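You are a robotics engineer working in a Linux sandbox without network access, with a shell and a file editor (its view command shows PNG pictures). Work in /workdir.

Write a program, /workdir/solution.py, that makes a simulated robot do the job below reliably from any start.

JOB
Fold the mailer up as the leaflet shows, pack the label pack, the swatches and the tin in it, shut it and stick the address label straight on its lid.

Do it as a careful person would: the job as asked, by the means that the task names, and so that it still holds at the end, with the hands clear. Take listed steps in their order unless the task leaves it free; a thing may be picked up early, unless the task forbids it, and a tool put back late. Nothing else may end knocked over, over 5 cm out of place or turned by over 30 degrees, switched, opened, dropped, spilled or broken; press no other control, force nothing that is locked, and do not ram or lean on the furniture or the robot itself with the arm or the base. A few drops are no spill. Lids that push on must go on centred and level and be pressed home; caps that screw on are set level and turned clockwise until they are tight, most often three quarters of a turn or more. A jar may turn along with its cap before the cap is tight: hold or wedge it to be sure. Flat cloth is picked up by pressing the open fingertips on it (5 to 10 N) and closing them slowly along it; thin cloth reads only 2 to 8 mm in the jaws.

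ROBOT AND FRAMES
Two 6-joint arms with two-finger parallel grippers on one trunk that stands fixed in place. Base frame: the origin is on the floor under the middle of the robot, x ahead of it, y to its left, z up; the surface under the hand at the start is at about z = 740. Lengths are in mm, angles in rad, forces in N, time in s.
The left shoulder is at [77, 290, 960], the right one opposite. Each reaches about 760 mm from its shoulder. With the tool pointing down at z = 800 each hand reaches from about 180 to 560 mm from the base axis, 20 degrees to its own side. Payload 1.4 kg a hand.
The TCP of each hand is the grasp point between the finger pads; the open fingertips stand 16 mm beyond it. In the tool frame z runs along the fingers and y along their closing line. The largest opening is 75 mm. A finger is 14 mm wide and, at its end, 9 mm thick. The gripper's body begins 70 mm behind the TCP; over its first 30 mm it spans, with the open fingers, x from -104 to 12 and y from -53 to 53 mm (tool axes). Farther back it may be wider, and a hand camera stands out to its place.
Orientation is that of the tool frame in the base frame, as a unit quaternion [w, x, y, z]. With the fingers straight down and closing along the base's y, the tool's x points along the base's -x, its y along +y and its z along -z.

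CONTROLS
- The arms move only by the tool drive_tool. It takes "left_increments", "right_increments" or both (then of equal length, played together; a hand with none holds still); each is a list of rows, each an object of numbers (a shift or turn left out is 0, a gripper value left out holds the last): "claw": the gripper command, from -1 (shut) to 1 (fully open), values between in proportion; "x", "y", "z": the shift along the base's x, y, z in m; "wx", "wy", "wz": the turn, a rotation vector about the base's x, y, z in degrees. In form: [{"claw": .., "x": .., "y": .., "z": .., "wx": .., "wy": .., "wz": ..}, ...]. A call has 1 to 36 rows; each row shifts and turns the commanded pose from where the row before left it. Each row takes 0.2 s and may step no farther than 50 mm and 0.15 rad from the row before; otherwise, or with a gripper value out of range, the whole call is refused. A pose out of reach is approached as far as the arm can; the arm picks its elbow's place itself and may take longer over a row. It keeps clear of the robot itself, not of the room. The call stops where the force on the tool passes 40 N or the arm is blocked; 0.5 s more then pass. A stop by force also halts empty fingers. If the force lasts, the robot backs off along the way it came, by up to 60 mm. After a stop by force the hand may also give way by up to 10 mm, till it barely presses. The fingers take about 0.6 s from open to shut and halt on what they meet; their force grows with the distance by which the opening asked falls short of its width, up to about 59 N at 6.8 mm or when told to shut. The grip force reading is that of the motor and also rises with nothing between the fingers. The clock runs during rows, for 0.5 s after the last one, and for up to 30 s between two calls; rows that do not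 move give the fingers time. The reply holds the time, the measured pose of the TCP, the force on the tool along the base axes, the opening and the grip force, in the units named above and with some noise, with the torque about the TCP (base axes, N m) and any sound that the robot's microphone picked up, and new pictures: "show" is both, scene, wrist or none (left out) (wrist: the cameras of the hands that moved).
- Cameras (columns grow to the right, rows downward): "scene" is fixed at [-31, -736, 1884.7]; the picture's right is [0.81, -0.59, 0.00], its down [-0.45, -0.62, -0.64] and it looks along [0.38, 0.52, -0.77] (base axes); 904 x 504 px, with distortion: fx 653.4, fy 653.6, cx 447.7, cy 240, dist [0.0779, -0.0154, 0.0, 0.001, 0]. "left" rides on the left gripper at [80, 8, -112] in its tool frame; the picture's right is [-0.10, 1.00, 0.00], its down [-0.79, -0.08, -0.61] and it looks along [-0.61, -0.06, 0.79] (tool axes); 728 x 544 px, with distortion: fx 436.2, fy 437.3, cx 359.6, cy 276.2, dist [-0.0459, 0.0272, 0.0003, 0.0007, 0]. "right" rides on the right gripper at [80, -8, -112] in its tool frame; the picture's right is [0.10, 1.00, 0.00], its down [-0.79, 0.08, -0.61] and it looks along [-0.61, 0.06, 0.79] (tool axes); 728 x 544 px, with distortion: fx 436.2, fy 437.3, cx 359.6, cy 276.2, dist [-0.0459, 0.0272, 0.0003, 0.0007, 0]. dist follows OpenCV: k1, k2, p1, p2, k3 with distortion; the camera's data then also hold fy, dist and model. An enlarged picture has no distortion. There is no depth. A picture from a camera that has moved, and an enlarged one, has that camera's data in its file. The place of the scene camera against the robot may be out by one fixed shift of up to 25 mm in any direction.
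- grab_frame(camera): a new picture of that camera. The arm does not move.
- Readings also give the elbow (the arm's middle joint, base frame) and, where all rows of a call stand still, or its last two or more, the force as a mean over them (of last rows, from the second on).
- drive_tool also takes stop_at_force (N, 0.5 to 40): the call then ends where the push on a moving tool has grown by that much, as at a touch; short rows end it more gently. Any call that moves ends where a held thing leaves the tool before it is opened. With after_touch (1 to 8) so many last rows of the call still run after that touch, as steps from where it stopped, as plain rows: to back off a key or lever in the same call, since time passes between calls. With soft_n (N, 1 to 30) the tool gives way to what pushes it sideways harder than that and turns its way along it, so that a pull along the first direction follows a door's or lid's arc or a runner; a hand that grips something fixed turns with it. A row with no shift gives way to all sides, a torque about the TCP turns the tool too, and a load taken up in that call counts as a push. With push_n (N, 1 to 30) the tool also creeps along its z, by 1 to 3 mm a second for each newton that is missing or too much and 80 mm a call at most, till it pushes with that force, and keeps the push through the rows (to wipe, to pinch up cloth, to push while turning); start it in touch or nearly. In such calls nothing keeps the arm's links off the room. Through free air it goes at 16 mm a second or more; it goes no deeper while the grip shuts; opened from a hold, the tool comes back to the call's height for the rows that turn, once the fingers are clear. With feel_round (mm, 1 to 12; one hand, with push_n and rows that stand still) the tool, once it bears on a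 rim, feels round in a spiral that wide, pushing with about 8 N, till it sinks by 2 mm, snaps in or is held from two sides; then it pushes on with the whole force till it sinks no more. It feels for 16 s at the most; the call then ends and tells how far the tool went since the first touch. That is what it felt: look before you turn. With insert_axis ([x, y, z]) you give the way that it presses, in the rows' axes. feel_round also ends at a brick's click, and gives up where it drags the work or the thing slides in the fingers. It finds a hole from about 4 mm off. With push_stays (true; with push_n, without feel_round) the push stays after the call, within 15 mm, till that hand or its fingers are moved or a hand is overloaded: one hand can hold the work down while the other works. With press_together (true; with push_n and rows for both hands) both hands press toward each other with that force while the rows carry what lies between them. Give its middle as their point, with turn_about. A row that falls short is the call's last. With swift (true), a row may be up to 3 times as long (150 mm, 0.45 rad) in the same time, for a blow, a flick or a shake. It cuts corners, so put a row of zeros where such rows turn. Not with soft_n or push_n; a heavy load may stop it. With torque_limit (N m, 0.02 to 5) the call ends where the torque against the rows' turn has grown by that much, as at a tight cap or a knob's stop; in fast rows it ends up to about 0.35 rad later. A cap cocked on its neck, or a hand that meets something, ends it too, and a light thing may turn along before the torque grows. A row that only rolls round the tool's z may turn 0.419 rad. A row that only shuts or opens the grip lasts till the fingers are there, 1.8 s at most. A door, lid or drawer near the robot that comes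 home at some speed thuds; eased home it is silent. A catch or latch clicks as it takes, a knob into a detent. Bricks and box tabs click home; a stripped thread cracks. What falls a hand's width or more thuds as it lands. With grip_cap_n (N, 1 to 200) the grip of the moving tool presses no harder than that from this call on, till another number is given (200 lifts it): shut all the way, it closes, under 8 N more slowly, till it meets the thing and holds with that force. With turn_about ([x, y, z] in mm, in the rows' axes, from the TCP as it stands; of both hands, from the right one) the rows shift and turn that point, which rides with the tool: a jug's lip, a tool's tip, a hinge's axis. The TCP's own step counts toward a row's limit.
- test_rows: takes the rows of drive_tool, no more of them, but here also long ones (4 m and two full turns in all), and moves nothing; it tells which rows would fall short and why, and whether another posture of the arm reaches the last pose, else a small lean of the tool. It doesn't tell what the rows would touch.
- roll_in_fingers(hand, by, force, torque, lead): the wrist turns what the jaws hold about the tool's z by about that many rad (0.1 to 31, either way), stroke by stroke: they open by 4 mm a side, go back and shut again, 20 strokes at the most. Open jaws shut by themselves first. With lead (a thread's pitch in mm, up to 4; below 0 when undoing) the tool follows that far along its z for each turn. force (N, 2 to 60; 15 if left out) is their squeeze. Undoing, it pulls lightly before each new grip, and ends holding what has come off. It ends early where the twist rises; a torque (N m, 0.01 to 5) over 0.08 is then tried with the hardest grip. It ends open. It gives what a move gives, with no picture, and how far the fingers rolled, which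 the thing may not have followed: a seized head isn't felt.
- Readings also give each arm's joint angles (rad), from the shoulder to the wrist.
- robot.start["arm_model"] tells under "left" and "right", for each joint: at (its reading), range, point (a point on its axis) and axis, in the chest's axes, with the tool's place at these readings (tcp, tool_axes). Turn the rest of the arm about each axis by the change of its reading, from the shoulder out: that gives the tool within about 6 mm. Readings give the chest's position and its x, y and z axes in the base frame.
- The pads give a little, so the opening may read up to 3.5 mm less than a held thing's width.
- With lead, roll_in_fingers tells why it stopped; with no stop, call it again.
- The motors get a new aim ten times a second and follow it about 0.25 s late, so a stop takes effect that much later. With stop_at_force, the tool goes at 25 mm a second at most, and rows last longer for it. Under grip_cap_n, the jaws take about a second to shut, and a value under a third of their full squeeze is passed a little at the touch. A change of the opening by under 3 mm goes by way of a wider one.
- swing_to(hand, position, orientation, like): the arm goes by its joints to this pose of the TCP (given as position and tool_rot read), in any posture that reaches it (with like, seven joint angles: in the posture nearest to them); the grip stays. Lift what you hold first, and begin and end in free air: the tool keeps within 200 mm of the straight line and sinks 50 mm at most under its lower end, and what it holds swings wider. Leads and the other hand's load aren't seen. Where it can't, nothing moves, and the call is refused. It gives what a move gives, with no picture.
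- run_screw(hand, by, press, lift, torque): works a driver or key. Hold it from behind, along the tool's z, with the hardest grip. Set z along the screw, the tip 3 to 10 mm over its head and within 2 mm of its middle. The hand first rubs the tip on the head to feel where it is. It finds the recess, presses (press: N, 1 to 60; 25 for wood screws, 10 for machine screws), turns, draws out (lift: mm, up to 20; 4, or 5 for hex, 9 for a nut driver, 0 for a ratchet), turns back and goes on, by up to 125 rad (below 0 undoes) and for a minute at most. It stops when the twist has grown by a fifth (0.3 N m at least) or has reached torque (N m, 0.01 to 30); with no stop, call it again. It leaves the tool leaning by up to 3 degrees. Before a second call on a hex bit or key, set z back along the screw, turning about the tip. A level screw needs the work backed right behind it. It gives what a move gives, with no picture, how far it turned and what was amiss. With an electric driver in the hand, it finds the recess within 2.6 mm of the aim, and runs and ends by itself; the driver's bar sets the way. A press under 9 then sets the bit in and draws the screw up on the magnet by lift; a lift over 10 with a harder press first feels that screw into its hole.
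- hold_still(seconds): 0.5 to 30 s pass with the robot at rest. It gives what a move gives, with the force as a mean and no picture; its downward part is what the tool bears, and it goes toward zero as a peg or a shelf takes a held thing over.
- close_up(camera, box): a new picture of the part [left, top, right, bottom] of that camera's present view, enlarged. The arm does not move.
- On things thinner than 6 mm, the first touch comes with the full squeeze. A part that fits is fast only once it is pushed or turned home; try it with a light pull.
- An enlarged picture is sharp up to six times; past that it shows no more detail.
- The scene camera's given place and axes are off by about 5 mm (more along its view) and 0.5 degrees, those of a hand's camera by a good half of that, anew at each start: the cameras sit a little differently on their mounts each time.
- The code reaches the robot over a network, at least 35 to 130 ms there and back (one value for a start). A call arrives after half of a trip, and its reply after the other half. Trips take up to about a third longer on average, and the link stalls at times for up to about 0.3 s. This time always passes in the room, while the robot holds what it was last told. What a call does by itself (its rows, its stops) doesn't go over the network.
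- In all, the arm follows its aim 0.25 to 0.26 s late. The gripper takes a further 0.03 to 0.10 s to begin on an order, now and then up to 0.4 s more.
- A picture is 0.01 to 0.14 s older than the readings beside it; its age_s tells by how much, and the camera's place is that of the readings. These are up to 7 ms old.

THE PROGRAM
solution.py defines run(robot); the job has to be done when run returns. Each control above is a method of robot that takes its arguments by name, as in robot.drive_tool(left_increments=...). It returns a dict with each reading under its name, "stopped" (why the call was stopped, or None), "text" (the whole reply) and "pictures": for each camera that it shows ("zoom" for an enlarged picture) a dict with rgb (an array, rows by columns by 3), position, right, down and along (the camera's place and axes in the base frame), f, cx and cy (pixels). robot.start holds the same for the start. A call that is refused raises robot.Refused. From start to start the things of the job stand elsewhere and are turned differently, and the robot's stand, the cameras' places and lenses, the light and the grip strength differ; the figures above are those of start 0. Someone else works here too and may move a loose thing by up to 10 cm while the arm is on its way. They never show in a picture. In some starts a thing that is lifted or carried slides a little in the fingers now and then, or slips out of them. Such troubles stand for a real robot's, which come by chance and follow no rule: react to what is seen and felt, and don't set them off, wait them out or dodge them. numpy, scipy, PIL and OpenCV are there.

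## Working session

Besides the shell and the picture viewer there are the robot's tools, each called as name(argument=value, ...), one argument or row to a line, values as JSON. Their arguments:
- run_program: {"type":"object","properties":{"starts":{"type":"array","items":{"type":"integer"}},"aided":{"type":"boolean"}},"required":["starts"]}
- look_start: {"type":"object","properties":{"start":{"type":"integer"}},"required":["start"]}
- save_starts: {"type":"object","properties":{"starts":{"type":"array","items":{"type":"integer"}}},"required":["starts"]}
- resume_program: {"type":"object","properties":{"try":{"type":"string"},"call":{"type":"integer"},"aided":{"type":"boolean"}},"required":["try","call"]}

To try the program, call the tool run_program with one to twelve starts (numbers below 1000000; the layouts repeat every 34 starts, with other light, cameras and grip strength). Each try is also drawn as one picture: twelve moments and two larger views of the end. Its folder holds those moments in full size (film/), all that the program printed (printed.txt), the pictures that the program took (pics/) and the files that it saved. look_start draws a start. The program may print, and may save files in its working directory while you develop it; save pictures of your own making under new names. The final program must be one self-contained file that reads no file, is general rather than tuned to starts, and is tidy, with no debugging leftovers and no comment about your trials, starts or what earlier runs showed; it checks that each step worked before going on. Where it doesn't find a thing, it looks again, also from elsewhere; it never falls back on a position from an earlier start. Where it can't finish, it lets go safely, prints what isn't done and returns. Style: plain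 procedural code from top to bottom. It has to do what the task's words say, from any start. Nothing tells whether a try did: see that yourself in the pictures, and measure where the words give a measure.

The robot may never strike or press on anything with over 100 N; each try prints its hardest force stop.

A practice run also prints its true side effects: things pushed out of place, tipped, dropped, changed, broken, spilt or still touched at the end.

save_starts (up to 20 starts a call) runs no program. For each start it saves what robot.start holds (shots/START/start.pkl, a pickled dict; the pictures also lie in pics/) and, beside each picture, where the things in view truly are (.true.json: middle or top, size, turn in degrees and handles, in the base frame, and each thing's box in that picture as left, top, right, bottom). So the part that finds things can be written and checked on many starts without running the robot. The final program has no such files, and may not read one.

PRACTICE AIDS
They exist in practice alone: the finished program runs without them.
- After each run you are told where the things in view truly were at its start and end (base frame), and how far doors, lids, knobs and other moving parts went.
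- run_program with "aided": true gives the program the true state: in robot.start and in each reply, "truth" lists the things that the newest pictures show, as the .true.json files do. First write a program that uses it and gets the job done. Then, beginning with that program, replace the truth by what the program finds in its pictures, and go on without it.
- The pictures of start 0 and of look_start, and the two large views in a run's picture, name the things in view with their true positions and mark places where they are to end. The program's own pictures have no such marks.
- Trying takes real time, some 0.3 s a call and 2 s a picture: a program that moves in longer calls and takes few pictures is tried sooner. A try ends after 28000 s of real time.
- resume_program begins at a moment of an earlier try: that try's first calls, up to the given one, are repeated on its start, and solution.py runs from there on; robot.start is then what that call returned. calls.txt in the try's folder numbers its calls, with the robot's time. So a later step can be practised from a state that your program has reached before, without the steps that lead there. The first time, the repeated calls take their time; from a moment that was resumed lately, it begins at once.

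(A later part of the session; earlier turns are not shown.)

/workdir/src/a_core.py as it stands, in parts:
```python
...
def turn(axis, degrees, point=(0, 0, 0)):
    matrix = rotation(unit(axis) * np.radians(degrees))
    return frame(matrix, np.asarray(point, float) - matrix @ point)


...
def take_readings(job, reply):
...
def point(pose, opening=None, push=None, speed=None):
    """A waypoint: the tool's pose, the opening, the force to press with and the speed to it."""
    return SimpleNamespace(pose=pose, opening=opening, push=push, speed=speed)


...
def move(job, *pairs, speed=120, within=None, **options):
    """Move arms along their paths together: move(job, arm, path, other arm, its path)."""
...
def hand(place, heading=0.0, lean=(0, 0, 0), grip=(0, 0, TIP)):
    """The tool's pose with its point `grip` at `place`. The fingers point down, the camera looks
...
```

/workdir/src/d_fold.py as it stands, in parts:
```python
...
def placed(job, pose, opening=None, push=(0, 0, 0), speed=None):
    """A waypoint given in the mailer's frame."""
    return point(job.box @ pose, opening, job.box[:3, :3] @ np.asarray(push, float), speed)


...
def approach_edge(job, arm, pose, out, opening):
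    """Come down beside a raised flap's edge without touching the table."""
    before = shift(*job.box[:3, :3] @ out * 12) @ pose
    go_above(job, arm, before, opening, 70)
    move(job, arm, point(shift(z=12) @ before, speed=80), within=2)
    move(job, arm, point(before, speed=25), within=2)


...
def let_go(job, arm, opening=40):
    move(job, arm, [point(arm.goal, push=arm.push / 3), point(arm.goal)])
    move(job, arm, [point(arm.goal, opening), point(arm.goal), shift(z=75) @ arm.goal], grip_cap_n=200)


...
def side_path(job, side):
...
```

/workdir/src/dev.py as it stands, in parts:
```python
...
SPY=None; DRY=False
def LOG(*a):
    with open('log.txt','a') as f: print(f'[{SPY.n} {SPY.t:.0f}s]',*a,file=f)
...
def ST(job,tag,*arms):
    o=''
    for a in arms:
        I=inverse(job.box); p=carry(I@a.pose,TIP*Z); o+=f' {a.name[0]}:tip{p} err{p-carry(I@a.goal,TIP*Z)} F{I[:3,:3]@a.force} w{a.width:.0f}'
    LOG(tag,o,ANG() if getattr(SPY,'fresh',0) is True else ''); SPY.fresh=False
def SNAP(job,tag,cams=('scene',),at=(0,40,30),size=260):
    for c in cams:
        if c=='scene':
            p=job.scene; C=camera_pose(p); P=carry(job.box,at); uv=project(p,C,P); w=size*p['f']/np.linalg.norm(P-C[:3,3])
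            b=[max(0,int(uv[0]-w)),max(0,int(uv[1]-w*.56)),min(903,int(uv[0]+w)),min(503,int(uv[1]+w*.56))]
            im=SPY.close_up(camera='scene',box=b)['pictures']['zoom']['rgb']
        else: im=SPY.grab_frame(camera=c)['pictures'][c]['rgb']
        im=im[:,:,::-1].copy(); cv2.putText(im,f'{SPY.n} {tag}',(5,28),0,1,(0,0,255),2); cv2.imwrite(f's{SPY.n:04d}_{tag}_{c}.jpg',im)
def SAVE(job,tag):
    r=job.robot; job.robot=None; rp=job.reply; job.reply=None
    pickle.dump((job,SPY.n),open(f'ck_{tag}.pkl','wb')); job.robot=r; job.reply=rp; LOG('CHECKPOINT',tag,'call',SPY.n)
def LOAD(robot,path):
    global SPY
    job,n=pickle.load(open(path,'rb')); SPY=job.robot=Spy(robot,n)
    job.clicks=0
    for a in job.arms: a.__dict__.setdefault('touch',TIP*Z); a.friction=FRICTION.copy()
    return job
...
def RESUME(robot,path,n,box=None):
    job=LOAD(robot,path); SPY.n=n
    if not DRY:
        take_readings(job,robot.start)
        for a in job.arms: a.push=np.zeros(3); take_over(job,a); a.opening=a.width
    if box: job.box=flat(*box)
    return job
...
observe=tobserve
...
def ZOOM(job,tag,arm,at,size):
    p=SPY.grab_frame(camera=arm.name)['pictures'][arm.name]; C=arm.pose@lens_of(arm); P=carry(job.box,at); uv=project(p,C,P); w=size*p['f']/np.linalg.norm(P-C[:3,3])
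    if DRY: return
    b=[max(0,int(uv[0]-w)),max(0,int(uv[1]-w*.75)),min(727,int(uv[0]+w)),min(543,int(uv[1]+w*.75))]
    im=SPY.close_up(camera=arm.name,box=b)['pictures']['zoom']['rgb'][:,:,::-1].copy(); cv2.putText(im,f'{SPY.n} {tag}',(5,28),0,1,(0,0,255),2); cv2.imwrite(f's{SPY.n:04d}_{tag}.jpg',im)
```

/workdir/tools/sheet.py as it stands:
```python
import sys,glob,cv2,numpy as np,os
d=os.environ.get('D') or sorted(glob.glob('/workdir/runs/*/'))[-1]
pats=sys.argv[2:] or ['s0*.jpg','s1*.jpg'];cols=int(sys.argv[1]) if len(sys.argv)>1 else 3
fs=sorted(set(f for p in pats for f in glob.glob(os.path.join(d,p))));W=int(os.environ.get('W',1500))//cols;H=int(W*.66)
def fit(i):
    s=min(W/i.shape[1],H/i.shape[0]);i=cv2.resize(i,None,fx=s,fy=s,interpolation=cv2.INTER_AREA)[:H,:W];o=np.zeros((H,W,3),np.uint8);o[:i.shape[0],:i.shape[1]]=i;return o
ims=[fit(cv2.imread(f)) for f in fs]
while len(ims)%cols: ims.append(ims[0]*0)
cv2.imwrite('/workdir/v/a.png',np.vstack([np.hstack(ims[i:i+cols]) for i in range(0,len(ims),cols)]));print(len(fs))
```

View /workdir/v/a.png

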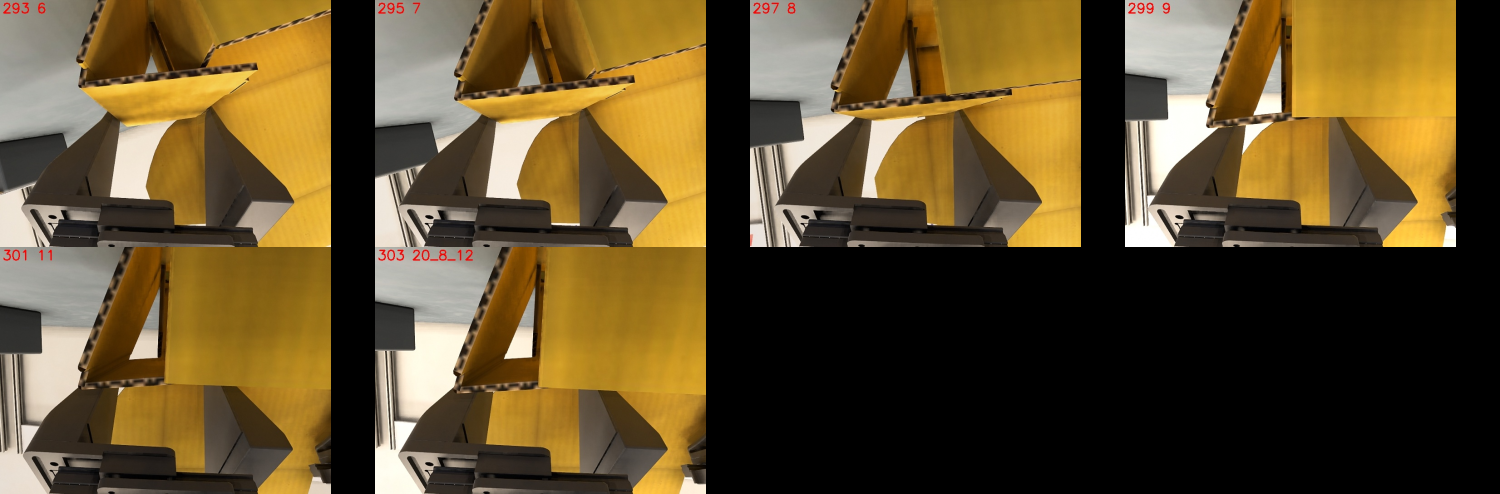

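```bash
cd /workdir && cat > src/x12.py <<'E'
def run(robot):
    job=RESUME(robot,'/workdir/runs/050_start7/ck_c2.pkl',279); L,R=job.arms
    L.opening=0
    if not DRY: observe(job)
    move(job,L,point(L.goal,push=-7*Z))
    arm=R;side=1
    path = side_path(job, side)
    approach_edge(job, arm, path[0].pose, side * X, 0)
    move(job, arm, path[:-1], speed=70, grip_cap_n=200)
    let_go(job,L)
    move(job,L,job.box@hand((-85,-10,105),5,(-32,0,0)))
    SAVE(job,'d')
    def way(z, opening=None, press=0):
        return placed(job, hand((side * 95, 25, z), 90, -54 * Y), opening, -press * Z)
    arm.touch = np.array([0, 0, -70.0])
    for z, press, w in ((22, 6, 20), (16, 14, 20), (16, 22, 20), (16, 28, 20), (16, 28, 16), (16, 28, 12.5), (16, 28, 9)):
        move(job, arm, way(z, w, press), speed=25)
        ZOOM(job,f'{z}_{press}_{w}',L,(92,0,40),75); ST(job,f'{z}_{press}_{w}',arm)
        if job.clicks: break
E
./mk x12.py && python3 tools/dry.py 7 2>&1 | tail -5
```

```text
[297 26s] !!  hands 60  table 6
[299 26s] !!  hands 60  table 6
[301 27s] !!  hands 60  table 6
[302 28s] 16_28_9  r:tip[95.1 25.  16. ] err[ 0.1 -0.   0. ]
time 28
```

resume_program(
  try="runs/050_start7",
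  call=279,
  aided=true,
)

```text
start 7: the program ran to its end; ended at 548 s after 41 calls; force stops 0; side effects: sample box right side is still touched; sample box right roll is still touched; sample box right inner is still touched; picture: runs/057_start7/film.png
truly, at the start (base frame, mm): mailer middle [362.0, -96.0, 741.0], turned -94.0 degrees; label pack middle [389.0, 230.0, 748.0], turned -74.0 degrees; mailer inside top [366.0, -96.0, 743.0], turned -94.0 degrees; address label middle [540.0, -438.0, 815.0], turned -63.0 degrees; mailer left front ear middle [282.0, 31.0, 741.0], turned to -0.0 degrees (shut 90.0, open 0.0); mailer right outer wall middle [353.0, -226.0, 741.0], turned to -0.0 degrees (shut 90.0, open 0.0); mailer right wall top middle [351.0, -260.0, 741.0], turned to 0.0 degrees (shut 90.0, open 0.0); mailer right front ear middle [265.0, -210.0, 741.0], turned to -0.0 degrees (shut 90.0, open 0.0); mailer left outer wall middle [372.0, 34.0, 741.0], turned to -0.0 degrees (shut 90.0, open 0.0); mailer right back ear middle [443.0, -223.0, 741.0], turned to 0.0 degrees (shut 90.0, open 0.0); mailer left wall top middle [374.0, 69.0, 741.0], turned to 0.0 degrees (shut 90.0, open 0.0); mailer right inner wall middle [348.0, -295.0, 741.0], turned to 0.0 degrees (shut 90.0, open 0.0); mailer left inner wall middle [377.0, 103.0, 741.0], turned to 0.0 degrees (shut 90.0, open 0.0); mailer front wall middle [272.0, -89.0, 741.0], turned to 0.0 degrees (shut 90.0, open 0.0); mailer back wall middle [453.0, -102.0, 741.0], turned to -0.0 degrees (shut 90.0, open 0.0); mailer left back ear middle [460.0, 19.0, 741.0], turned to 0.0 degrees (shut 90.0, open 0.0)
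truly, at the end (base frame, mm): mailer middle [373.0, -29.0, 741.0], turned -96.0 degrees; mailer inside top [377.0, -29.0, 743.0], turned -96.0 degrees; swatches middle [363.0, 394.0, 748.0], turned -22.0 degrees; tin middle [265.0, -374.0, 748.0], turned 79.0 degrees; address label middle [540.0, -438.0, 815.0], turned -63.0 degrees; mailer right outer wall middle [363.0, -126.0, 773.0], turned to 90.4 degrees (shut 90.0, open 0.0); mailer right inner wall middle [363.0, -120.0, 776.0], turned to 111.2 degrees (shut 90.0, open 0.0); mailer right back ear middle [400.0, -127.0, 775.0], turned to 90.0 degrees (shut 90.0, open 0.0); mailer right wall top middle [363.0, -123.0, 806.0], turned to 68.8 degrees (shut 90.0, open 0.0); mailer right front ear middle [328.0, -119.0, 774.0], turned to 90.0 degrees (shut 90.0, open 0.0); mailer left lid wing middle [459.0, 73.0, 862.0], turned to -1.1 degrees (shut 90.0, open 0.0); mailer left back ear middle [419.0, 62.0, 775.0], turned to 88.9 degrees (shut 90.0, open 0.0); mailer left front ear middle [347.0, 69.0, 774.0], turned to 91.6 degrees (shut 90.0, open 0.0); mailer back wall middle [436.0, -35.0, 773.0], turned to 82.8 degrees (shut 90.0, open 0.0); mailer right lid wing middle [436.0, -146.0, 862.0], turned to -0.2 degrees (shut 90.0, open 0.0); mailer left outer wall middle [386.0, 101.0, 742.0], turned to 0.0 degrees (shut 90.0, open 0.0)
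truly, parts that move: mailer left front ear turns from 90 (shut) to 0 (open) degrees: -0 at the start, -0 to 91.8 on the way, 91.6 at the end; mailer right outer wall turns from 90 (shut) to 0 (open) degrees: -0 at the start, -0 to 90.4 on the way, 90.4 at the end; mailer right wall top turns from 90 (shut) to 0 (open) degrees: 0 at the start, 0 to 68.8 on the way, 68.8 at the end; mailer right front ear turns from 90 (shut) to 0 (open) degrees: -0 at the start, -0 to 90.2 on the way, 90 at the end; mailer left outer wall turns from 90 (shut) to 0 (open) degrees: -0 at the start, -0 to 0.4 on the way, 0 at the end; mailer right back ear turns from 90 (shut) to 0 (open) degrees: 0 at the start, 0 to 90.5 on the way, 90 at the end; mailer left wall top turns from 90 (shut) to 0 (open) degrees: 0 at the start, 0 to 0.4 on the way, 0.4 at the end; mailer right inner wall turns from 90 (shut) to 0 (open) degrees: 0 at the start, 0 to 127.7 on the way, 111.2 at the end
```

```bash
cd /workdir && ./l2 && python3 tools/sheet.py 3
```

```text
[282 506s] ==> F=84 B=92 L=-12 lI=21 rbe=88 box=[381, -26, 743],-100,t1
[290 522s]    ~ stopped in row 30 (right hand): the held thing left the tool
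[293 528s]    ~ stopped in row 9 (right hand): the held thing left the tool
[299 537s] CHECKPOINT d call 299
[302 540s] 22_6_20  r:tip[94.2 20.9 19.1] err[-0.8 -4.1 -2.9] F[-0.7 -1.2  8.7] w20 F=84 B=82 rO=90 rP=45 rI=123 box=[378, -34, 741],-100,t0
[305 541s] 16_14_20  r:tip[94.5 22.1 15.6] err[-0.5 -2.9 -0.4] F[ 2.4 -4.4 23. ] w20 F=84 B=82 rO=90 rP=52 rI=117 box=[378, -34, 741],-100,t0
[308 542s] 16_22_20  r:tip[98.8 18.8 10.5] err[ 3.8 -6.2 -5.5] F[-0.3 -3.6 26.3] w20 F=84 B=82 rO=90 rP=54 rI=115 box=[378, -33, 741],-100,t0
[311 544s] 16_28_20  r:tip[99.9 18.1  9. ] err[ 4.9 -6.9 -7. ] F[-1.8 -1.6 28.7] w20 F=84 B=82 rO=90 rP=60 rI=110 box=[378, -33, 742],-100,t0
[314 545s] 16_28_16  r:tip[100.6  18.5   9. ] err[ 5.6 -6.5 -7. ] F[-0.4 -2.4 31. ] w15 B=82 rO=90 rP=67 rI=112 box=[373, -29, 742],-96,t0
[317 546s] 16_28_12.5  r:tip[100.9  18.6   9. ] err[ 5.9 -6.4 -7. ] F[-1.5 -1.1 30.5] w14 B=83 rO=90 rP=68 rI=111 box=[372, -28, 742],-95,t0
[320 548s] 16_28_9  r:tip[100.8  18.6   9. ] err[ 5.8 -6.4 -7. ] F[ 1.3 -2.7 31.2] w12 B=83 rO=90 rP=69 rI=111 box=[373, -29, 741],-96,t0
7
```

View /workdir/v/a.png

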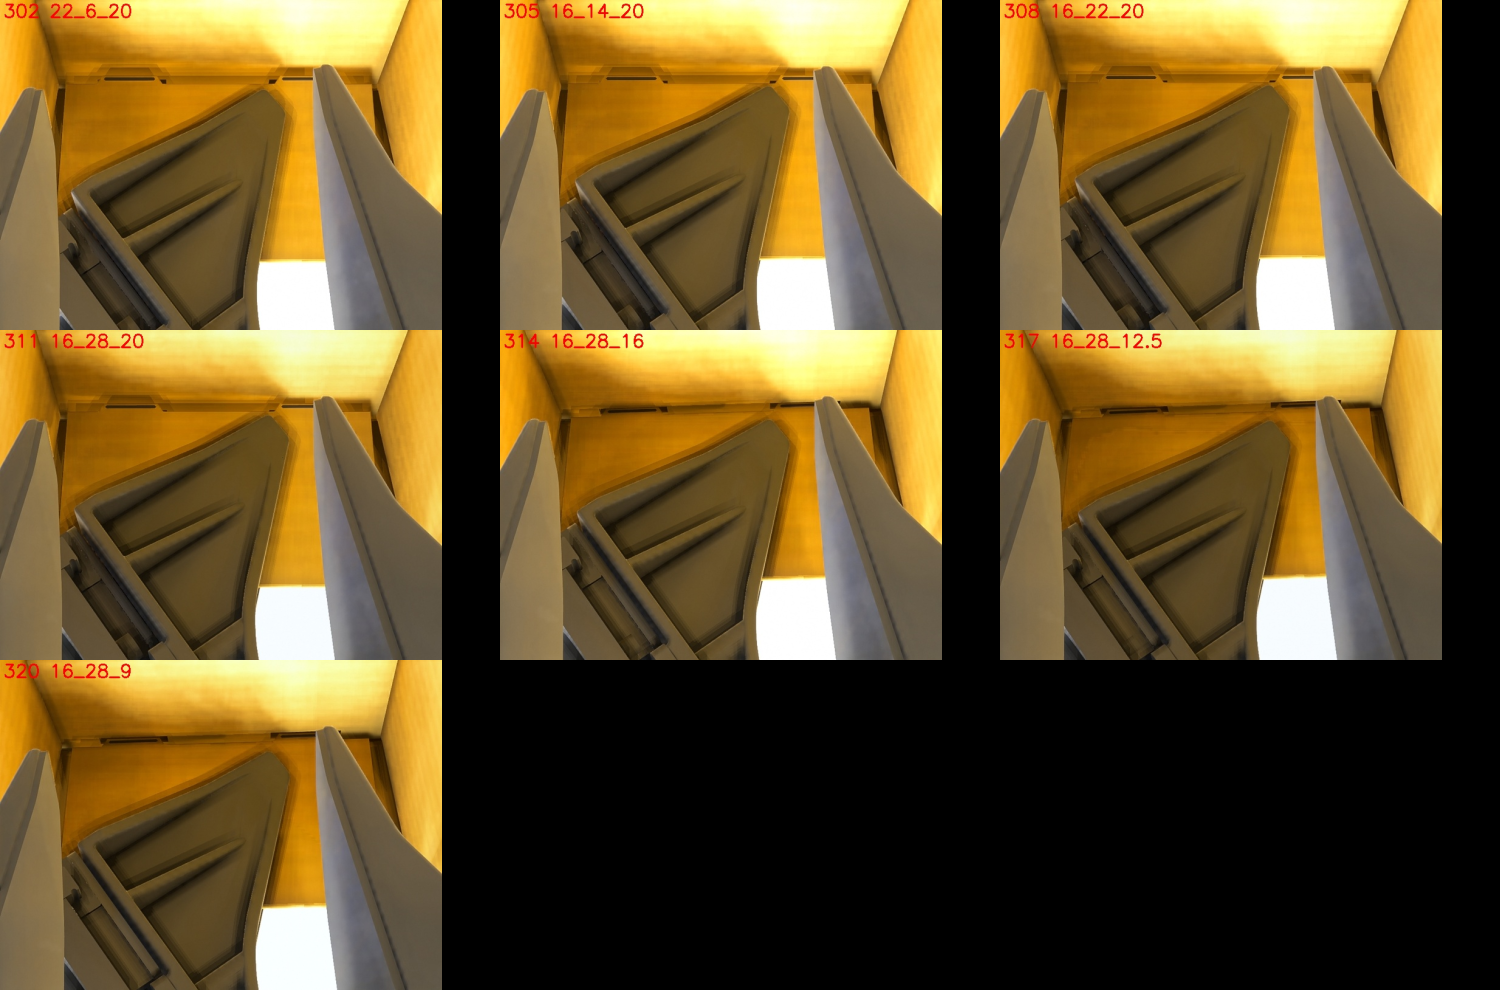

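```bash
cd /workdir && cat > src/x12.py <<'E'
def run(robot):
    job=RESUME(robot,'/workdir/runs/057_start7/ck_d.pkl',299); L,R=job.arms
    if not DRY: observe(job)
    arm=R;side=1
    def way(z, opening=None, press=0):
        return placed(job, hand((side * 95, 39, z), 90, -52 * Y), opening, -press * Z)
    arm.touch = np.array([0, 0, -70.0])
    for z, press, w in ((22, 6, 20), (16, 14, 16), (16, 22, 14), (16, 28, 14), (16, 32, 14), (16, 35, 14), (16, 38, 14),(16, 48, 14)):
        try: move(job, arm, way(z, w, press), speed=25)
        except Stopped as e: LOG(e)
        ZOOM(job,f'{z}_{press}_{w}',L,(92,0,40),75); ST(job,f'{z}_{press}_{w}',arm)
        if job.clicks: break
    move(job, arm, way(22, 40, 0), speed=25)
    ZOOM(job,f'end',L,(92,0,40),75); ST(job,f'end',arm)
E
./mk x12.py && python3 tools/dry.py 7 2>&1 | tail -2
```

```text
[317 8s] end  r:tip[95.6 38.6 21.7] err[ 0.6 -0.4 -0.3] F[0.
time 8
```

resume_program(
  try="runs/057_start7",
  call=299,
  aided=true,
)

```text
start 7: the program ran to its end; ended at 556 s after 35 calls; force stops 1, the hardest at 43 N; side effects: sample box right side is still touched; sample box right inner is still touched; picture: runs/058_start7/film.png
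truly, at the start (base frame, mm): mailer middle [362.0, -96.0, 741.0], turned -94.0 degrees; label pack middle [389.0, 230.0, 748.0], turned -74.0 degrees; mailer inside top [366.0, -96.0, 743.0], turned -94.0 degrees; address label middle [540.0, -438.0, 815.0], turned -63.0 degrees; mailer left front ear middle [282.0, 31.0, 741.0], turned to -0.0 degrees (shut 90.0, open 0.0); mailer right outer wall middle [353.0, -226.0, 741.0], turned to -0.0 degrees (shut 90.0, open 0.0); mailer right wall top middle [351.0, -260.0, 741.0], turned to 0.0 degrees (shut 90.0, open 0.0); mailer right front ear middle [265.0, -210.0, 741.0], turned to -0.0 degrees (shut 90.0, open 0.0); mailer left outer wall middle [372.0, 34.0, 741.0], turned to -0.0 degrees (shut 90.0, open 0.0); mailer right back ear middle [443.0, -223.0, 741.0], turned to 0.0 degrees (shut 90.0, open 0.0); mailer left wall top middle [374.0, 69.0, 741.0], turned to 0.0 degrees (shut 90.0, open 0.0); mailer right inner wall middle [348.0, -295.0, 741.0], turned to 0.0 degrees (shut 90.0, open 0.0); mailer left inner wall middle [377.0, 103.0, 741.0], turned to 0.0 degrees (shut 90.0, open 0.0); mailer front wall middle [272.0, -89.0, 741.0], turned to 0.0 degrees (shut 90.0, open 0.0); mailer back wall middle [453.0, -102.0, 741.0], turned to -0.0 degrees (shut 90.0, open 0.0); mailer left back ear middle [460.0, 19.0, 741.0], turned to 0.0 degrees (shut 90.0, open 0.0)
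truly, at the end (base frame, mm): mailer middle [387.0, -38.0, 741.0], turned -98.0 degrees; mailer inside top [391.0, -39.0, 743.0], turned -98.0 degrees; swatches middle [363.0, 394.0, 748.0], turned -22.0 degrees; tin middle [265.0, -374.0, 748.0], turned 79.0 degrees; address label middle [540.0, -438.0, 815.0], turned -63.0 degrees; mailer right inner wall middle [376.0, -116.0, 783.0], turned to 99.1 degrees (shut 90.0, open 0.0); mailer right outer wall middle [373.0, -137.0, 773.0], turned to 88.8 degrees (shut 90.0, open 0.0); mailer right back ear middle [412.0, -138.0, 776.0], turned to 89.2 degrees (shut 90.0, open 0.0); mailer right wall top middle [374.0, -134.0, 807.0], turned to 50.3 degrees (shut 90.0, open 0.0); mailer right front ear middle [338.0, -128.0, 774.0], turned to 89.4 degrees (shut 90.0, open 0.0); mailer left front ear middle [364.0, 60.0, 774.0], turned to 91.5 degrees (shut 90.0, open 0.0); mailer back wall middle [451.0, -47.0, 773.0], turned to 79.0 degrees (shut 90.0, open 0.0); mailer left back ear middle [439.0, 51.0, 776.0], turned to 88.9 degrees (shut 90.0, open 0.0); mailer left lid wing middle [484.0, 59.0, 860.0], turned to -1.1 degrees (shut 90.0, open 0.0); mailer front wall middle [325.0, -30.0, 773.0], turned to 84.2 degrees (shut 90.0, open 0.0); mailer right lid wing middle [453.0, -159.0, 860.0], turned to -0.2 degrees (shut 90.0, open 0.0)
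truly, parts that move: mailer left front ear turns from 90 (shut) to 0 (open) degrees: -0 at the start, -0 to 91.8 on the way, 91.5 at the end; mailer right outer wall turns from 90 (shut) to 0 (open) degrees: -0 at the start, -0 to 90.4 on the way, 88.8 at the end; mailer right wall top turns from 90 (shut) to 0 (open) degrees: 0 at the start, 0 to 69.5 on the way, 50.3 at the end; mailer right front ear turns from 90 (shut) to 0 (open) degrees: -0 at the start, -0 to 90.7 on the way, 89.4 at the end; mailer left outer wall turns from 90 (shut) to 0 (open) degrees: -0 at the start, -0 to 0.4 on the way, 0.1 at the end; mailer right back ear turns from 90 (shut) to 0 (open) degrees: 0 at the start, 0 to 90.6 on the way, 89.2 at the end; mailer left wall top turns from 90 (shut) to 0 (open) degrees: 0 at the start, 0 to 0.4 on the way, 0.4 at the end; mailer right inner wall turns from 90 (shut) to 0 (open) degrees: 0 at the start, 0 to 127.7 on the way, 99.1 at the end
```

```bash
cd /workdir && ./l2 && python3 tools/sheet.py 3
```

```text
[302 539s] ==> F=84 B=84 rO=90 rP=39 rI=127 box=[379, -24, 741],-99,t0
[305 541s] 22_6_20  r:tip[93.4 31.3 17.7] err[-1.6 -7.7 -4.3] F[-1.7 -3.4  8.6] w20 F=84 B=83 rO=90 rP=44 rI=124 box=[384, -32, 741],-98,t0
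[306 542s]    ~ stopped in row 2 (right hand): the held thing left the tool
[311 545s] 16_14_16  r:tip[94.4 33.7 15.6] err[-0.6 -5.3 -0.4] F[-0.7 -4.2 19.4] w16 B=82 rO=90 rP=64 rI=116 box=[385, -30, 741],-98,t0
[314 547s] 16_22_14  r:tip[98.1 31.3  9.9] err[ 3.1 -7.7 -6.1] F[ 0.6 -2.3 25.9] w14 B=83 rO=90 rP=69 rI=109 box=[385, -30, 741],-98,t0
[317 548s] 16_28_14  r:tip[99.6 29.4  6. ] err[  4.6  -9.6 -10. ] F[-0.7 -2.  27.8] w14 B=83 rO=90 rP=69 rI=109 box=[385, -30, 741],-98,t0
[320 549s] 16_32_14  r:tip[99.7 28.8  5.1] err[  4.7 -10.2 -10.9] F[-0.1 -0.4 32.2] w14 B=83 rO=90 rP=69 rI=109 box=[385, -30, 741],-98,t0
[323 550s] 16_35_14  r:tip[99.6 28.3  4.7] err[  4.6 -10.7 -11.3] F[-0.  -2.  34.5] w14 B=83 rO=90 rP=70 rI=109 box=[385, -30, 741],-98,t0
[326 551s] 16_38_14  r:tip[99.7 28.2  4.4] err[  4.7 -10.8 -11.6] F[-0. -2. 36.] w14 B=83 rO=90 rP=70 rI=108 box=[385, -30, 741],-98,t0
[327 552s]    ~ stopped in row 1 (right hand): the force on the tool passed its limit at 43 N (the readings are from after the stop)
[329 554s] the arm was stopped: stopped in row 1 (right hand): the force on the tool passed its limit at 43 N (the readings are from after the stop)
[331 554s] 16_48_14  r:tip[92.9 36.  17.3] err[0. 0. 0.] F[ 0.6 -2.2  6.6] w14 B=83 rO=90 rP=69 rI=109 box=[386, -29, 741],-98,t0
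[334 555s] end  r:tip[91.2 39.3 25.1] err[-3.8  0.3  3.1] F[-0.1  0.1 -1.6] w40 F=84 B=79 rO=89 rP=50 rI=99 box=[387, -38, 741],-98,t0
9
```

```bash
cd /workdir && python3 - <<'E'
import cv2,glob
f=sorted(glob.glob('runs/058_start7/s0*.jpg'))
a=cv2.imread(f[4]); b=cv2.imread(f[-1]); print(a.shape)
import numpy as np
cv2.imwrite('v/a.png',np.hstack([cv2.rotate(a,cv2.ROTATE_180),cv2.rotate(b,cv2.ROTATE_180)]))
E
```

```text
(543, 728, 3)
```

View /workdir/v/a.png

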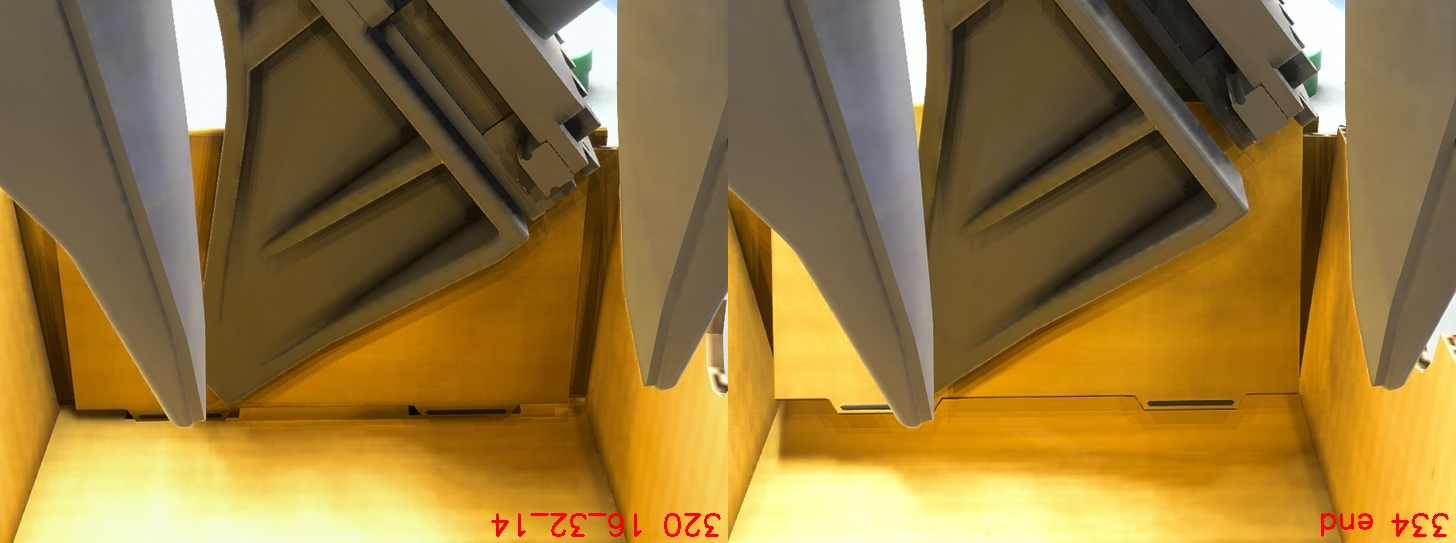

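```bash
cd /workdir && cat > src/x13.py <<'E'
def run(robot):
    job=LOAD(robot,'/workdir/runs/057_start7/ck_d.pkl'); SPY.n=320; L,R=job.arms
    take_readings(job,robot.start); observe(job)
    ZOOM(job,'tab',L,(90,-35,5),22)
    ZOOM(job,'top',L,(92,-45,62),25)
    ZOOM(job,'topb',L,(92,45,62),25)
    SNAP(job,'r',['right'])
E
./mk x13.py
```

```text
(no output)
```

resume_program(
  try="runs/058_start7",
  call=320,
  aided=true,
)

```text
start 7: the program ran to its end; ended at 550 s after 8 calls; force stops 0; side effects: sample box right side is still touched; sample box right roll is still touched; sample box right inner is still touched; picture: runs/059_start7/film.png
truly, at the start (base frame, mm): mailer middle [362.0, -96.0, 741.0], turned -94.0 degrees; label pack middle [389.0, 230.0, 748.0], turned -74.0 degrees; mailer inside top [366.0, -96.0, 743.0], turned -94.0 degrees; address label middle [540.0, -438.0, 815.0], turned -63.0 degrees; mailer left front ear middle [282.0, 31.0, 741.0], turned to -0.0 degrees (shut 90.0, open 0.0); mailer right outer wall middle [353.0, -226.0, 741.0], turned to -0.0 degrees (shut 90.0, open 0.0); mailer right wall top middle [351.0, -260.0, 741.0], turned to 0.0 degrees (shut 90.0, open 0.0); mailer right front ear middle [265.0, -210.0, 741.0], turned to -0.0 degrees (shut 90.0, open 0.0); mailer left outer wall middle [372.0, 34.0, 741.0], turned to -0.0 degrees (shut 90.0, open 0.0); mailer right back ear middle [443.0, -223.0, 741.0], turned to 0.0 degrees (shut 90.0, open 0.0); mailer left wall top middle [374.0, 69.0, 741.0], turned to 0.0 degrees (shut 90.0, open 0.0); mailer right inner wall middle [348.0, -295.0, 741.0], turned to 0.0 degrees (shut 90.0, open 0.0); mailer left inner wall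 middle [377.0, 103.0, 741.0], turned to 0.0 degrees (shut 90.0, open 0.0); mailer front wall middle [272.0, -89.0, 741.0], turned to 0.0 degrees (shut 90.0, open 0.0); mailer back wall middle [453.0, -102.0, 741.0], turned to -0.0 degrees (shut 90.0, open 0.0); mailer left back ear middle [460.0, 19.0, 741.0], turned to 0.0 degrees (shut 90.0, open 0.0)
truly, at the end (base frame, mm): mailer middle [385.0, -30.0, 741.0], turned -98.0 degrees; mailer inside top [389.0, -30.0, 743.0], turned -98.0 degrees; swatches middle [363.0, 394.0, 748.0], turned -22.0 degrees; tin middle [265.0, -374.0, 748.0], turned 79.0 degrees; address label middle [540.0, -438.0, 815.0], turned -63.0 degrees; mailer right outer wall middle [372.0, -127.0, 773.0], turned to 90.0 degrees (shut 90.0, open 0.0); mailer right inner wall middle [373.0, -120.0, 776.0], turned to 108.6 degrees (shut 90.0, open 0.0); mailer right back ear middle [409.0, -129.0, 775.0], turned to 89.6 degrees (shut 90.0, open 0.0); mailer right wall top middle [373.0, -124.0, 806.0], turned to 69.4 degrees (shut 90.0, open 0.0); mailer right front ear middle [337.0, -119.0, 774.0], turned to 89.8 degrees (shut 90.0, open 0.0); mailer left front ear middle [362.0, 69.0, 774.0], turned to 91.5 degrees (shut 90.0, open 0.0); mailer left lid wing middle [474.0, 70.0, 862.0], turned to -1.1 degrees (shut 90.0, open 0.0); mailer left back ear middle [434.0, 60.0, 775.0], turned to 88.9 degrees (shut 90.0, open 0.0); mailer back wall middle [448.0, -38.0, 773.0], turned to 82.8 degrees (shut 90.0, open 0.0); mailer right lid wing middle [444.0, -149.0, 862.0], turned to -0.2 degrees (shut 90.0, open 0.0); mailer left outer wall middle [403.0, 99.0, 742.0], turned to 0.1 degrees (shut 90.0, open 0.0)
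truly, parts that move: mailer left front ear turns from 90 (shut) to 0 (open) degrees: -0 at the start, -0 to 91.8 on the way, 91.5 at the end; mailer right outer wall turns from 90 (shut) to 0 (open) degrees: -0 at the start, -0 to 90.4 on the way, 90 at the end; mailer right wall top turns from 90 (shut) to 0 (open) degrees: 0 at the start, 0 to 69.4 on the way, 69.4 at the end; mailer right front ear turns from 90 (shut) to 0 (open) degrees: -0 at the start, -0 to 90.7 on the way, 89.8 at the end; mailer left outer wall turns from 90 (shut) to 0 (open) degrees: -0 at the start, -0 to 0.3 on the way, 0.1 at the end; mailer right back ear turns from 90 (shut) to 0 (open) degrees: 0 at the start, 0 to 89.6 on the way, 89.6 at the end; mailer left wall top turns from 90 (shut) to 0 (open) degrees: 0 at the start, 0 to 0.4 on the way, 0.3 at the end; mailer right inner wall turns from 90 (shut) to 0 (open) degrees: 0 at the start, 0 to 126.9 on the way, 108.6 at the end
```

```bash
cd /workdir && ./l2 && python3 tools/sheet.py 2
```

```text
[321 0s] ==> F=84 B=83 rO=90 rP=69 rI=109 box=[385, -30, 741],-98,t0
4
```

View /workdir/v/a.png

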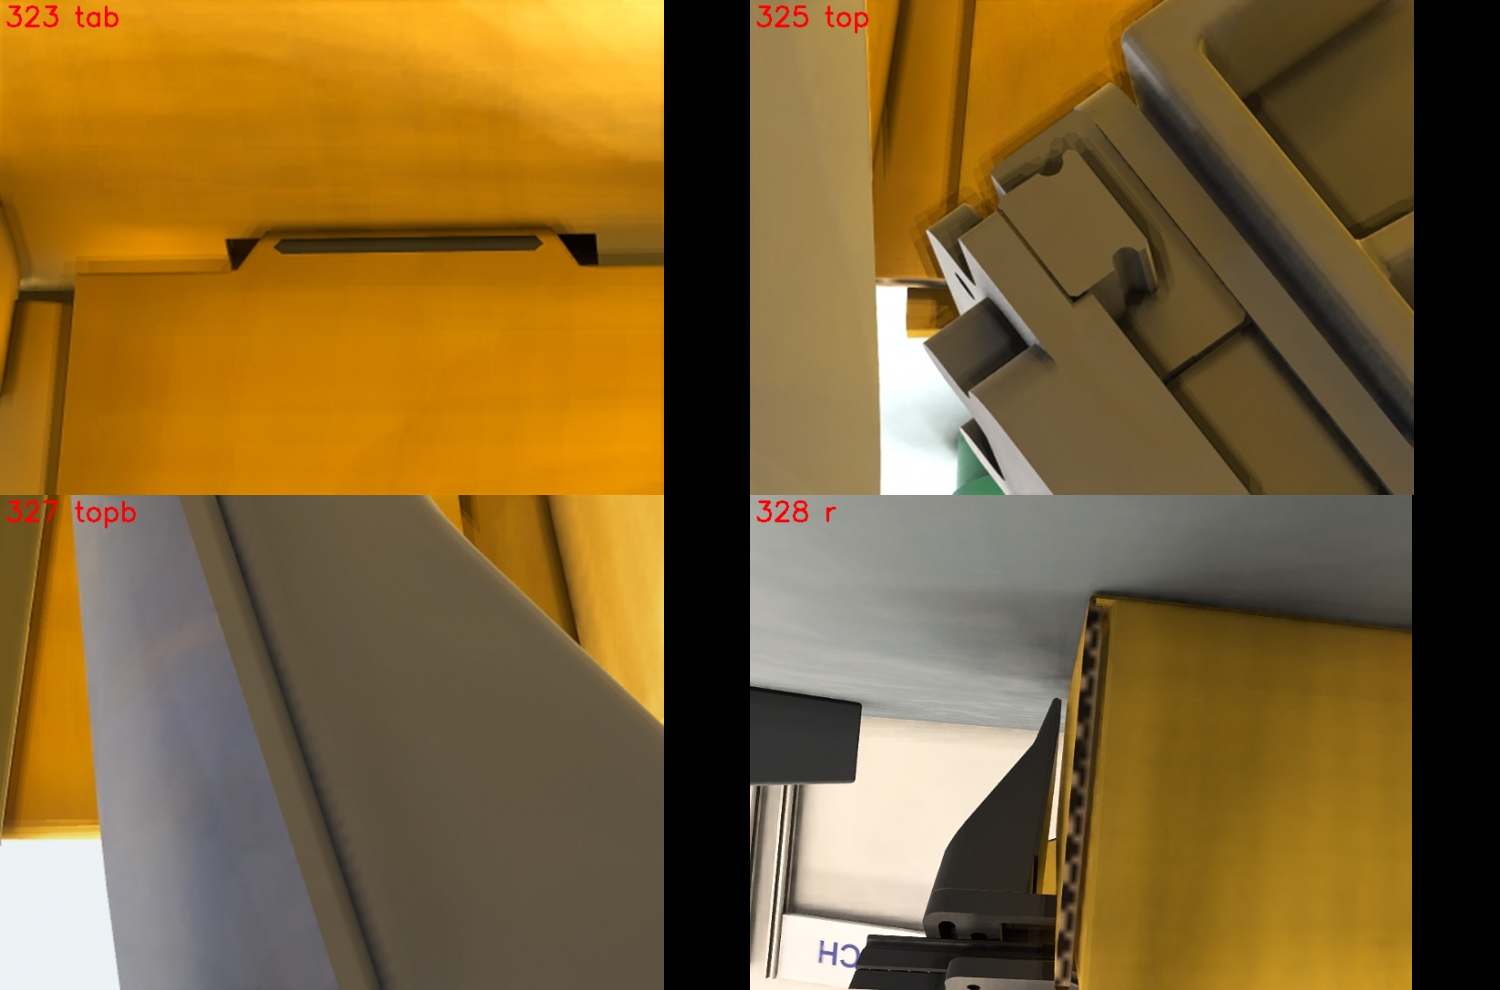

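```bash
cd /workdir && cat > src/x12.py <<'E'
def run(robot):
    job=RESUME(robot,'/workdir/runs/057_start7/ck_d.pkl',299); L,R=job.arms
    if not DRY: observe(job)
    arm=R;side=1
    def way(z, opening=None, press=0, tilt=6):
        return placed(job, turn(Y,-side*tilt,(side*95,0,35))@hand((side * 95, 39, z), 90, -50 * Y), opening, -press * Z)
    arm.touch = np.array([0, 0, -70.0])
    move(job, arm, way(24, 20, 0), speed=40)
    move(job, arm, way(20, 20, 8), speed=40)
    for z, press, w in ((19, 10, 0), (18, 16, 0), (18, 22, 0), (18, 28, 0), (18, 34, 0)):
        try: move(job, arm, [way(z, w, press)]*2, speed=25, grip_cap_n=8)
        except Stopped as e: LOG(e)
        ZOOM(job,f'{z}_{press}_{w}',L,(90,-20,15),40); ST(job,f'{z}_{press}_{w}',arm)
        t=SPY.truth; DRY or LOG([t['right '+n]['now'] for n in('outer wall','wall top','inner wall')],job.reply['right_grasp_force'])
        if job.clicks: break
    SNAP(job,'r',['right'])
    move(job, arm, way(22, 40, 0), speed=25,grip_cap_n=200)
    ZOOM(job,f'end',L,(92,0,40),75); ST(job,f'end',arm)
E
./mk x12.py && python3 tools/dry.py 7 2>&1 | tail -2
```

```text
[314 8s] end  r:tip[96.2 39.9 22.6] err[-0.2  0.9  0.5] F[0.
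time 8
```

resume_program(
  try="runs/057_start7",
  call=299,
  aided=true,
)

```text
start 7: the program ran to its end; ended at 550 s after 24 calls; force stops 0; side effects: sample box right side is still touched; sample box right inner is still touched; picture: runs/060_start7/film.png
truly, at the start (base frame, mm): mailer middle [362.0, -96.0, 741.0], turned -94.0 degrees; label pack middle [389.0, 230.0, 748.0], turned -74.0 degrees; mailer inside top [366.0, -96.0, 743.0], turned -94.0 degrees; address label middle [540.0, -438.0, 815.0], turned -63.0 degrees; mailer left front ear middle [282.0, 31.0, 741.0], turned to -0.0 degrees (shut 90.0, open 0.0); mailer right outer wall middle [353.0, -226.0, 741.0], turned to -0.0 degrees (shut 90.0, open 0.0); mailer right wall top middle [351.0, -260.0, 741.0], turned to 0.0 degrees (shut 90.0, open 0.0); mailer right front ear middle [265.0, -210.0, 741.0], turned to -0.0 degrees (shut 90.0, open 0.0); mailer left outer wall middle [372.0, 34.0, 741.0], turned to -0.0 degrees (shut 90.0, open 0.0); mailer right back ear middle [443.0, -223.0, 741.0], turned to 0.0 degrees (shut 90.0, open 0.0); mailer left wall top middle [374.0, 69.0, 741.0], turned to 0.0 degrees (shut 90.0, open 0.0); mailer right inner wall middle [348.0, -295.0, 741.0], turned to 0.0 degrees (shut 90.0, open 0.0); mailer left inner wall middle [377.0, 103.0, 741.0], turned to 0.0 degrees (shut 90.0, open 0.0); mailer front wall middle [272.0, -89.0, 741.0], turned to 0.0 degrees (shut 90.0, open 0.0); mailer back wall middle [453.0, -102.0, 741.0], turned to -0.0 degrees (shut 90.0, open 0.0); mailer left back ear middle [460.0, 19.0, 741.0], turned to 0.0 degrees (shut 90.0, open 0.0)
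truly, at the end (base frame, mm): mailer middle [396.0, -46.0, 743.0], turned -103.0 degrees; mailer inside top [400.0, -47.0, 744.0], turned -103.0 degrees; swatches middle [363.0, 394.0, 748.0], turned -22.0 degrees; tin middle [265.0, -374.0, 748.0], turned 79.0 degrees; address label middle [540.0, -438.0, 815.0], turned -63.0 degrees; mailer right inner wall middle [378.0, -123.0, 784.0], turned to 102.9 degrees (shut 90.0, open 0.0); mailer right outer wall middle [373.0, -142.0, 776.0], turned to 89.0 degrees (shut 90.0, open 0.0); mailer right back ear middle [411.0, -147.0, 778.0], turned to 89.3 degrees (shut 90.0, open 0.0); mailer right wall top middle [374.0, -139.0, 809.0], turned to 50.8 degrees (shut 90.0, open 0.0); mailer right front ear middle [339.0, -130.0, 777.0], turned to 89.4 degrees (shut 90.0, open 0.0); mailer left front ear middle [383.0, 54.0, 774.0], turned to 91.5 degrees (shut 90.0, open 0.0); mailer back wall middle [459.0, -61.0, 774.0], turned to 79.7 degrees (shut 90.0, open 0.0); mailer front wall middle [336.0, -31.0, 774.0], turned to 84.2 degrees (shut 90.0, open 0.0); mailer left back ear middle [456.0, 38.0, 776.0], turned to 88.9 degrees (shut 90.0, open 0.0); mailer left lid wing middle [501.0, 44.0, 860.0], turned to -1.1 degrees (shut 90.0, open 0.0); mailer right lid wing middle [450.0, -171.0, 863.0], turned to -0.2 degrees (shut 90.0, open 0.0)
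truly, parts that move: mailer left front ear turns from 90 (shut) to 0 (open) degrees: -0 at the start, -0 to 91.8 on the way, 91.5 at the end; mailer right outer wall turns from 90 (shut) to 0 (open) degrees: -0 at the start, -0 to 90.5 on the way, 89 at the end; mailer right wall top turns from 90 (shut) to 0 (open) degrees: 0 at the start, 0 to 67 on the way, 50.8 at the end; mailer right front ear turns from 90 (shut) to 0 (open) degrees: -0 at the start, -0 to 90 on the way, 89.4 at the end; mailer left outer wall turns from 90 (shut) to 0 (open) degrees: -0 at the start, -0 to 0.3 on the way, 0.2 at the end; mailer right back ear turns from 90 (shut) to 0 (open) degrees: 0 at the start, 0 to 90 on the way, 89.3 at the end; mailer left wall top turns from 90 (shut) to 0 (open) degrees: 0 at the start, 0 to 0.4 on the way, 0.4 at the end; mailer right inner wall turns from 90 (shut) to 0 (open) degrees: 0 at the start, 0 to 126.9 on the way, 102.9 at the end
```

```bash
cd /workdir && ./l2 && python3 tools/sheet.py 3
```

```text
[302 539s] ==> F=84 B=84 rO=90 rP=39 rI=127 box=[379, -24, 741],-99,t0
[307 542s] 19_10_0  r:tip[92.9 39.2 16.3] err[-3.8  0.2 -2.8] F[ 0.1 -1.1  7.7] w15 F=85 B=82 rO=90 rP=54 rI=122 box=[400, -28, 741],-102,t0
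[307 542s] [90.4, 54.5, 122.5] 9.2
[310 544s] 18_16_0  r:tip[94.2 38.6 14. ] err[-2.6 -0.4 -4.1] F[-0.7 -0.5 15. ] w11 F=85 B=82 rO=90 rP=60 rI=120 box=[400, -28, 741],-102,t0
[310 544s] [90.4, 59.5, 120.0] 7.2
[313 546s] 18_22_0  r:tip[94.7 37.1 11.9] err[-2.  -1.9 -6.1] F[-0.2 -3.7 21.1] w11 F=85 B=82 rO=90 rP=61 rI=119 box=[400, -28, 741],-102,t0
[313 546s] [90.4, 61.0, 118.6] 7.5
[316 547s] 18_28_0  r:tip[97.5 34.7  7.8] err[  0.8  -4.3 -10.3] F[-0.9 -1.3 25.2] w11 F=85 B=82 rO=90 rP=65 rI=115 box=[400, -28, 741],-102,t0
[316 547s] [90.4, 64.7, 115.1] 7.8
[319 548s] 18_34_0  r:tip[98.  33.4  5.1] err[  1.2  -5.6 -13. ] F[-1.  -0.7 28.5] w11 F=85 B=82 rO=90 rP=67 rI=113 box=[400, -28, 741],-102,t0
[319 548s] [90.4, 66.8, 113.1] 7.7
[323 550s] end  r:tip[101.5  36.1  20.5] err[ 5.1 -2.9 -1.6] F[-0.4 -0.9 -2.1] w40 F=84 B=80 rO=89 rP=51 rI=103 box=[396, -46, 743],-103,t1
7
```

```bash
cd /workdir && sed -i 's/for z, press, w in .*/for z, press, w in ((19, 10, 0), (18, 22, 0), (18, 34, 0), (18, 39, 0), (18, 43, 0),(18, 47, 0),(18,60,0)):/; s/grip_cap_n=8/grip_cap_n=6/' src/x12.py && ./mk x12.py && python3 tools/dry.py 7 2>&1 | tail -1
```

```text
time 10
```

resume_program(
  try="runs/057_start7",
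  call=299,
  aided=true,
)

```text
start 7: the program ran to its end; ended at 553 s after 27 calls; force stops 0; side effects: none; picture: runs/061_start7/film.png
truly, at the start (base frame, mm): mailer middle [362.0, -96.0, 741.0], turned -94.0 degrees; label pack middle [389.0, 230.0, 748.0], turned -74.0 degrees; mailer inside top [366.0, -96.0, 743.0], turned -94.0 degrees; address label middle [540.0, -438.0, 815.0], turned -63.0 degrees; mailer left front ear middle [282.0, 31.0, 741.0], turned to -0.0 degrees (shut 90.0, open 0.0); mailer right outer wall middle [353.0, -226.0, 741.0], turned to -0.0 degrees (shut 90.0, open 0.0); mailer right wall top middle [351.0, -260.0, 741.0], turned to 0.0 degrees (shut 90.0, open 0.0); mailer right front ear middle [265.0, -210.0, 741.0], turned to -0.0 degrees (shut 90.0, open 0.0); mailer left outer wall middle [372.0, 34.0, 741.0], turned to -0.0 degrees (shut 90.0, open 0.0); mailer right back ear middle [443.0, -223.0, 741.0], turned to 0.0 degrees (shut 90.0, open 0.0); mailer left wall top middle [374.0, 69.0, 741.0], turned to 0.0 degrees (shut 90.0, open 0.0); mailer right inner wall middle [348.0, -295.0, 741.0], turned to 0.0 degrees (shut 90.0, open 0.0); mailer left inner wall middle [377.0, 103.0, 741.0], turned to 0.0 degrees (shut 90.0, open 0.0); mailer front wall middle [272.0, -89.0, 741.0], turned to 0.0 degrees (shut 90.0, open 0.0); mailer back wall middle [453.0, -102.0, 741.0], turned to -0.0 degrees (shut 90.0, open 0.0); mailer left back ear middle [460.0, 19.0, 741.0], turned to 0.0 degrees (shut 90.0, open 0.0)
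truly, at the end (base frame, mm): mailer middle [393.0, -29.0, 741.0], turned -100.0 degrees; mailer inside top [397.0, -29.0, 743.0], turned -100.0 degrees; swatches middle [363.0, 394.0, 748.0], turned -22.0 degrees; tin middle [265.0, -374.0, 748.0], turned 79.0 degrees; address label middle [540.0, -438.0, 815.0], turned -63.0 degrees; mailer right outer wall middle [376.0, -126.0, 773.0], turned to 89.6 degrees (shut 90.0, open 0.0); mailer right inner wall middle [378.0, -119.0, 775.0], turned to 99.9 degrees (shut 90.0, open 0.0); mailer right back ear middle [413.0, -129.0, 774.0], turned to 89.5 degrees (shut 90.0, open 0.0); mailer right wall top middle [377.0, -122.0, 805.0], turned to 79.4 degrees (shut 90.0, open 0.0); mailer right front ear middle [342.0, -116.0, 774.0], turned to 89.5 degrees (shut 90.0, open 0.0); mailer left front ear middle [375.0, 70.0, 774.0], turned to 91.6 degrees (shut 90.0, open 0.0); mailer left lid wing middle [485.0, 67.0, 862.0], turned to -1.1 degrees (shut 90.0, open 0.0); mailer left back ear middle [446.0, 59.0, 774.0], turned to 88.9 degrees (shut 90.0, open 0.0); mailer right lid wing middle [446.0, -150.0, 862.0], turned to -0.2 degrees (shut 90.0, open 0.0); mailer back wall middle [455.0, -40.0, 773.0], turned to 83.5 degrees (shut 90.0, open 0.0); mailer left outer wall middle [416.0, 99.0, 742.0], turned to 0.0 degrees (shut 90.0, open 0.0)
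truly, parts that move: mailer left front ear turns from 90 (shut) to 0 (open) degrees: -0 at the start, -0 to 91.8 on the way, 91.6 at the end; mailer right outer wall turns from 90 (shut) to 0 (open) degrees: -0 at the start, -0 to 90.4 on the way, 89.6 at the end; mailer right wall top turns from 90 (shut) to 0 (open) degrees: 0 at the start, 0 to 79.6 on the way, 79.4 at the end; mailer right front ear turns from 90 (shut) to 0 (open) degrees: -0 at the start, -0 to 90.1 on the way, 89.5 at the end; mailer left outer wall turns from 90 (shut) to 0 (open) degrees: -0 at the start, -0 to 0.3 on the way, 0 at the end; mailer right back ear turns from 90 (shut) to 0 (open) degrees: 0 at the start, 0 to 90 on the way, 89.5 at the end; mailer left wall top turns from 90 (shut) to 0 (open) degrees: 0 at the start, 0 to 0.4 on the way, 0.4 at the end; mailer right inner wall turns from 90 (shut) to 0 (open) degrees: 0 at the start, 0 to 126.9 on the way, 99.9 at the end
```

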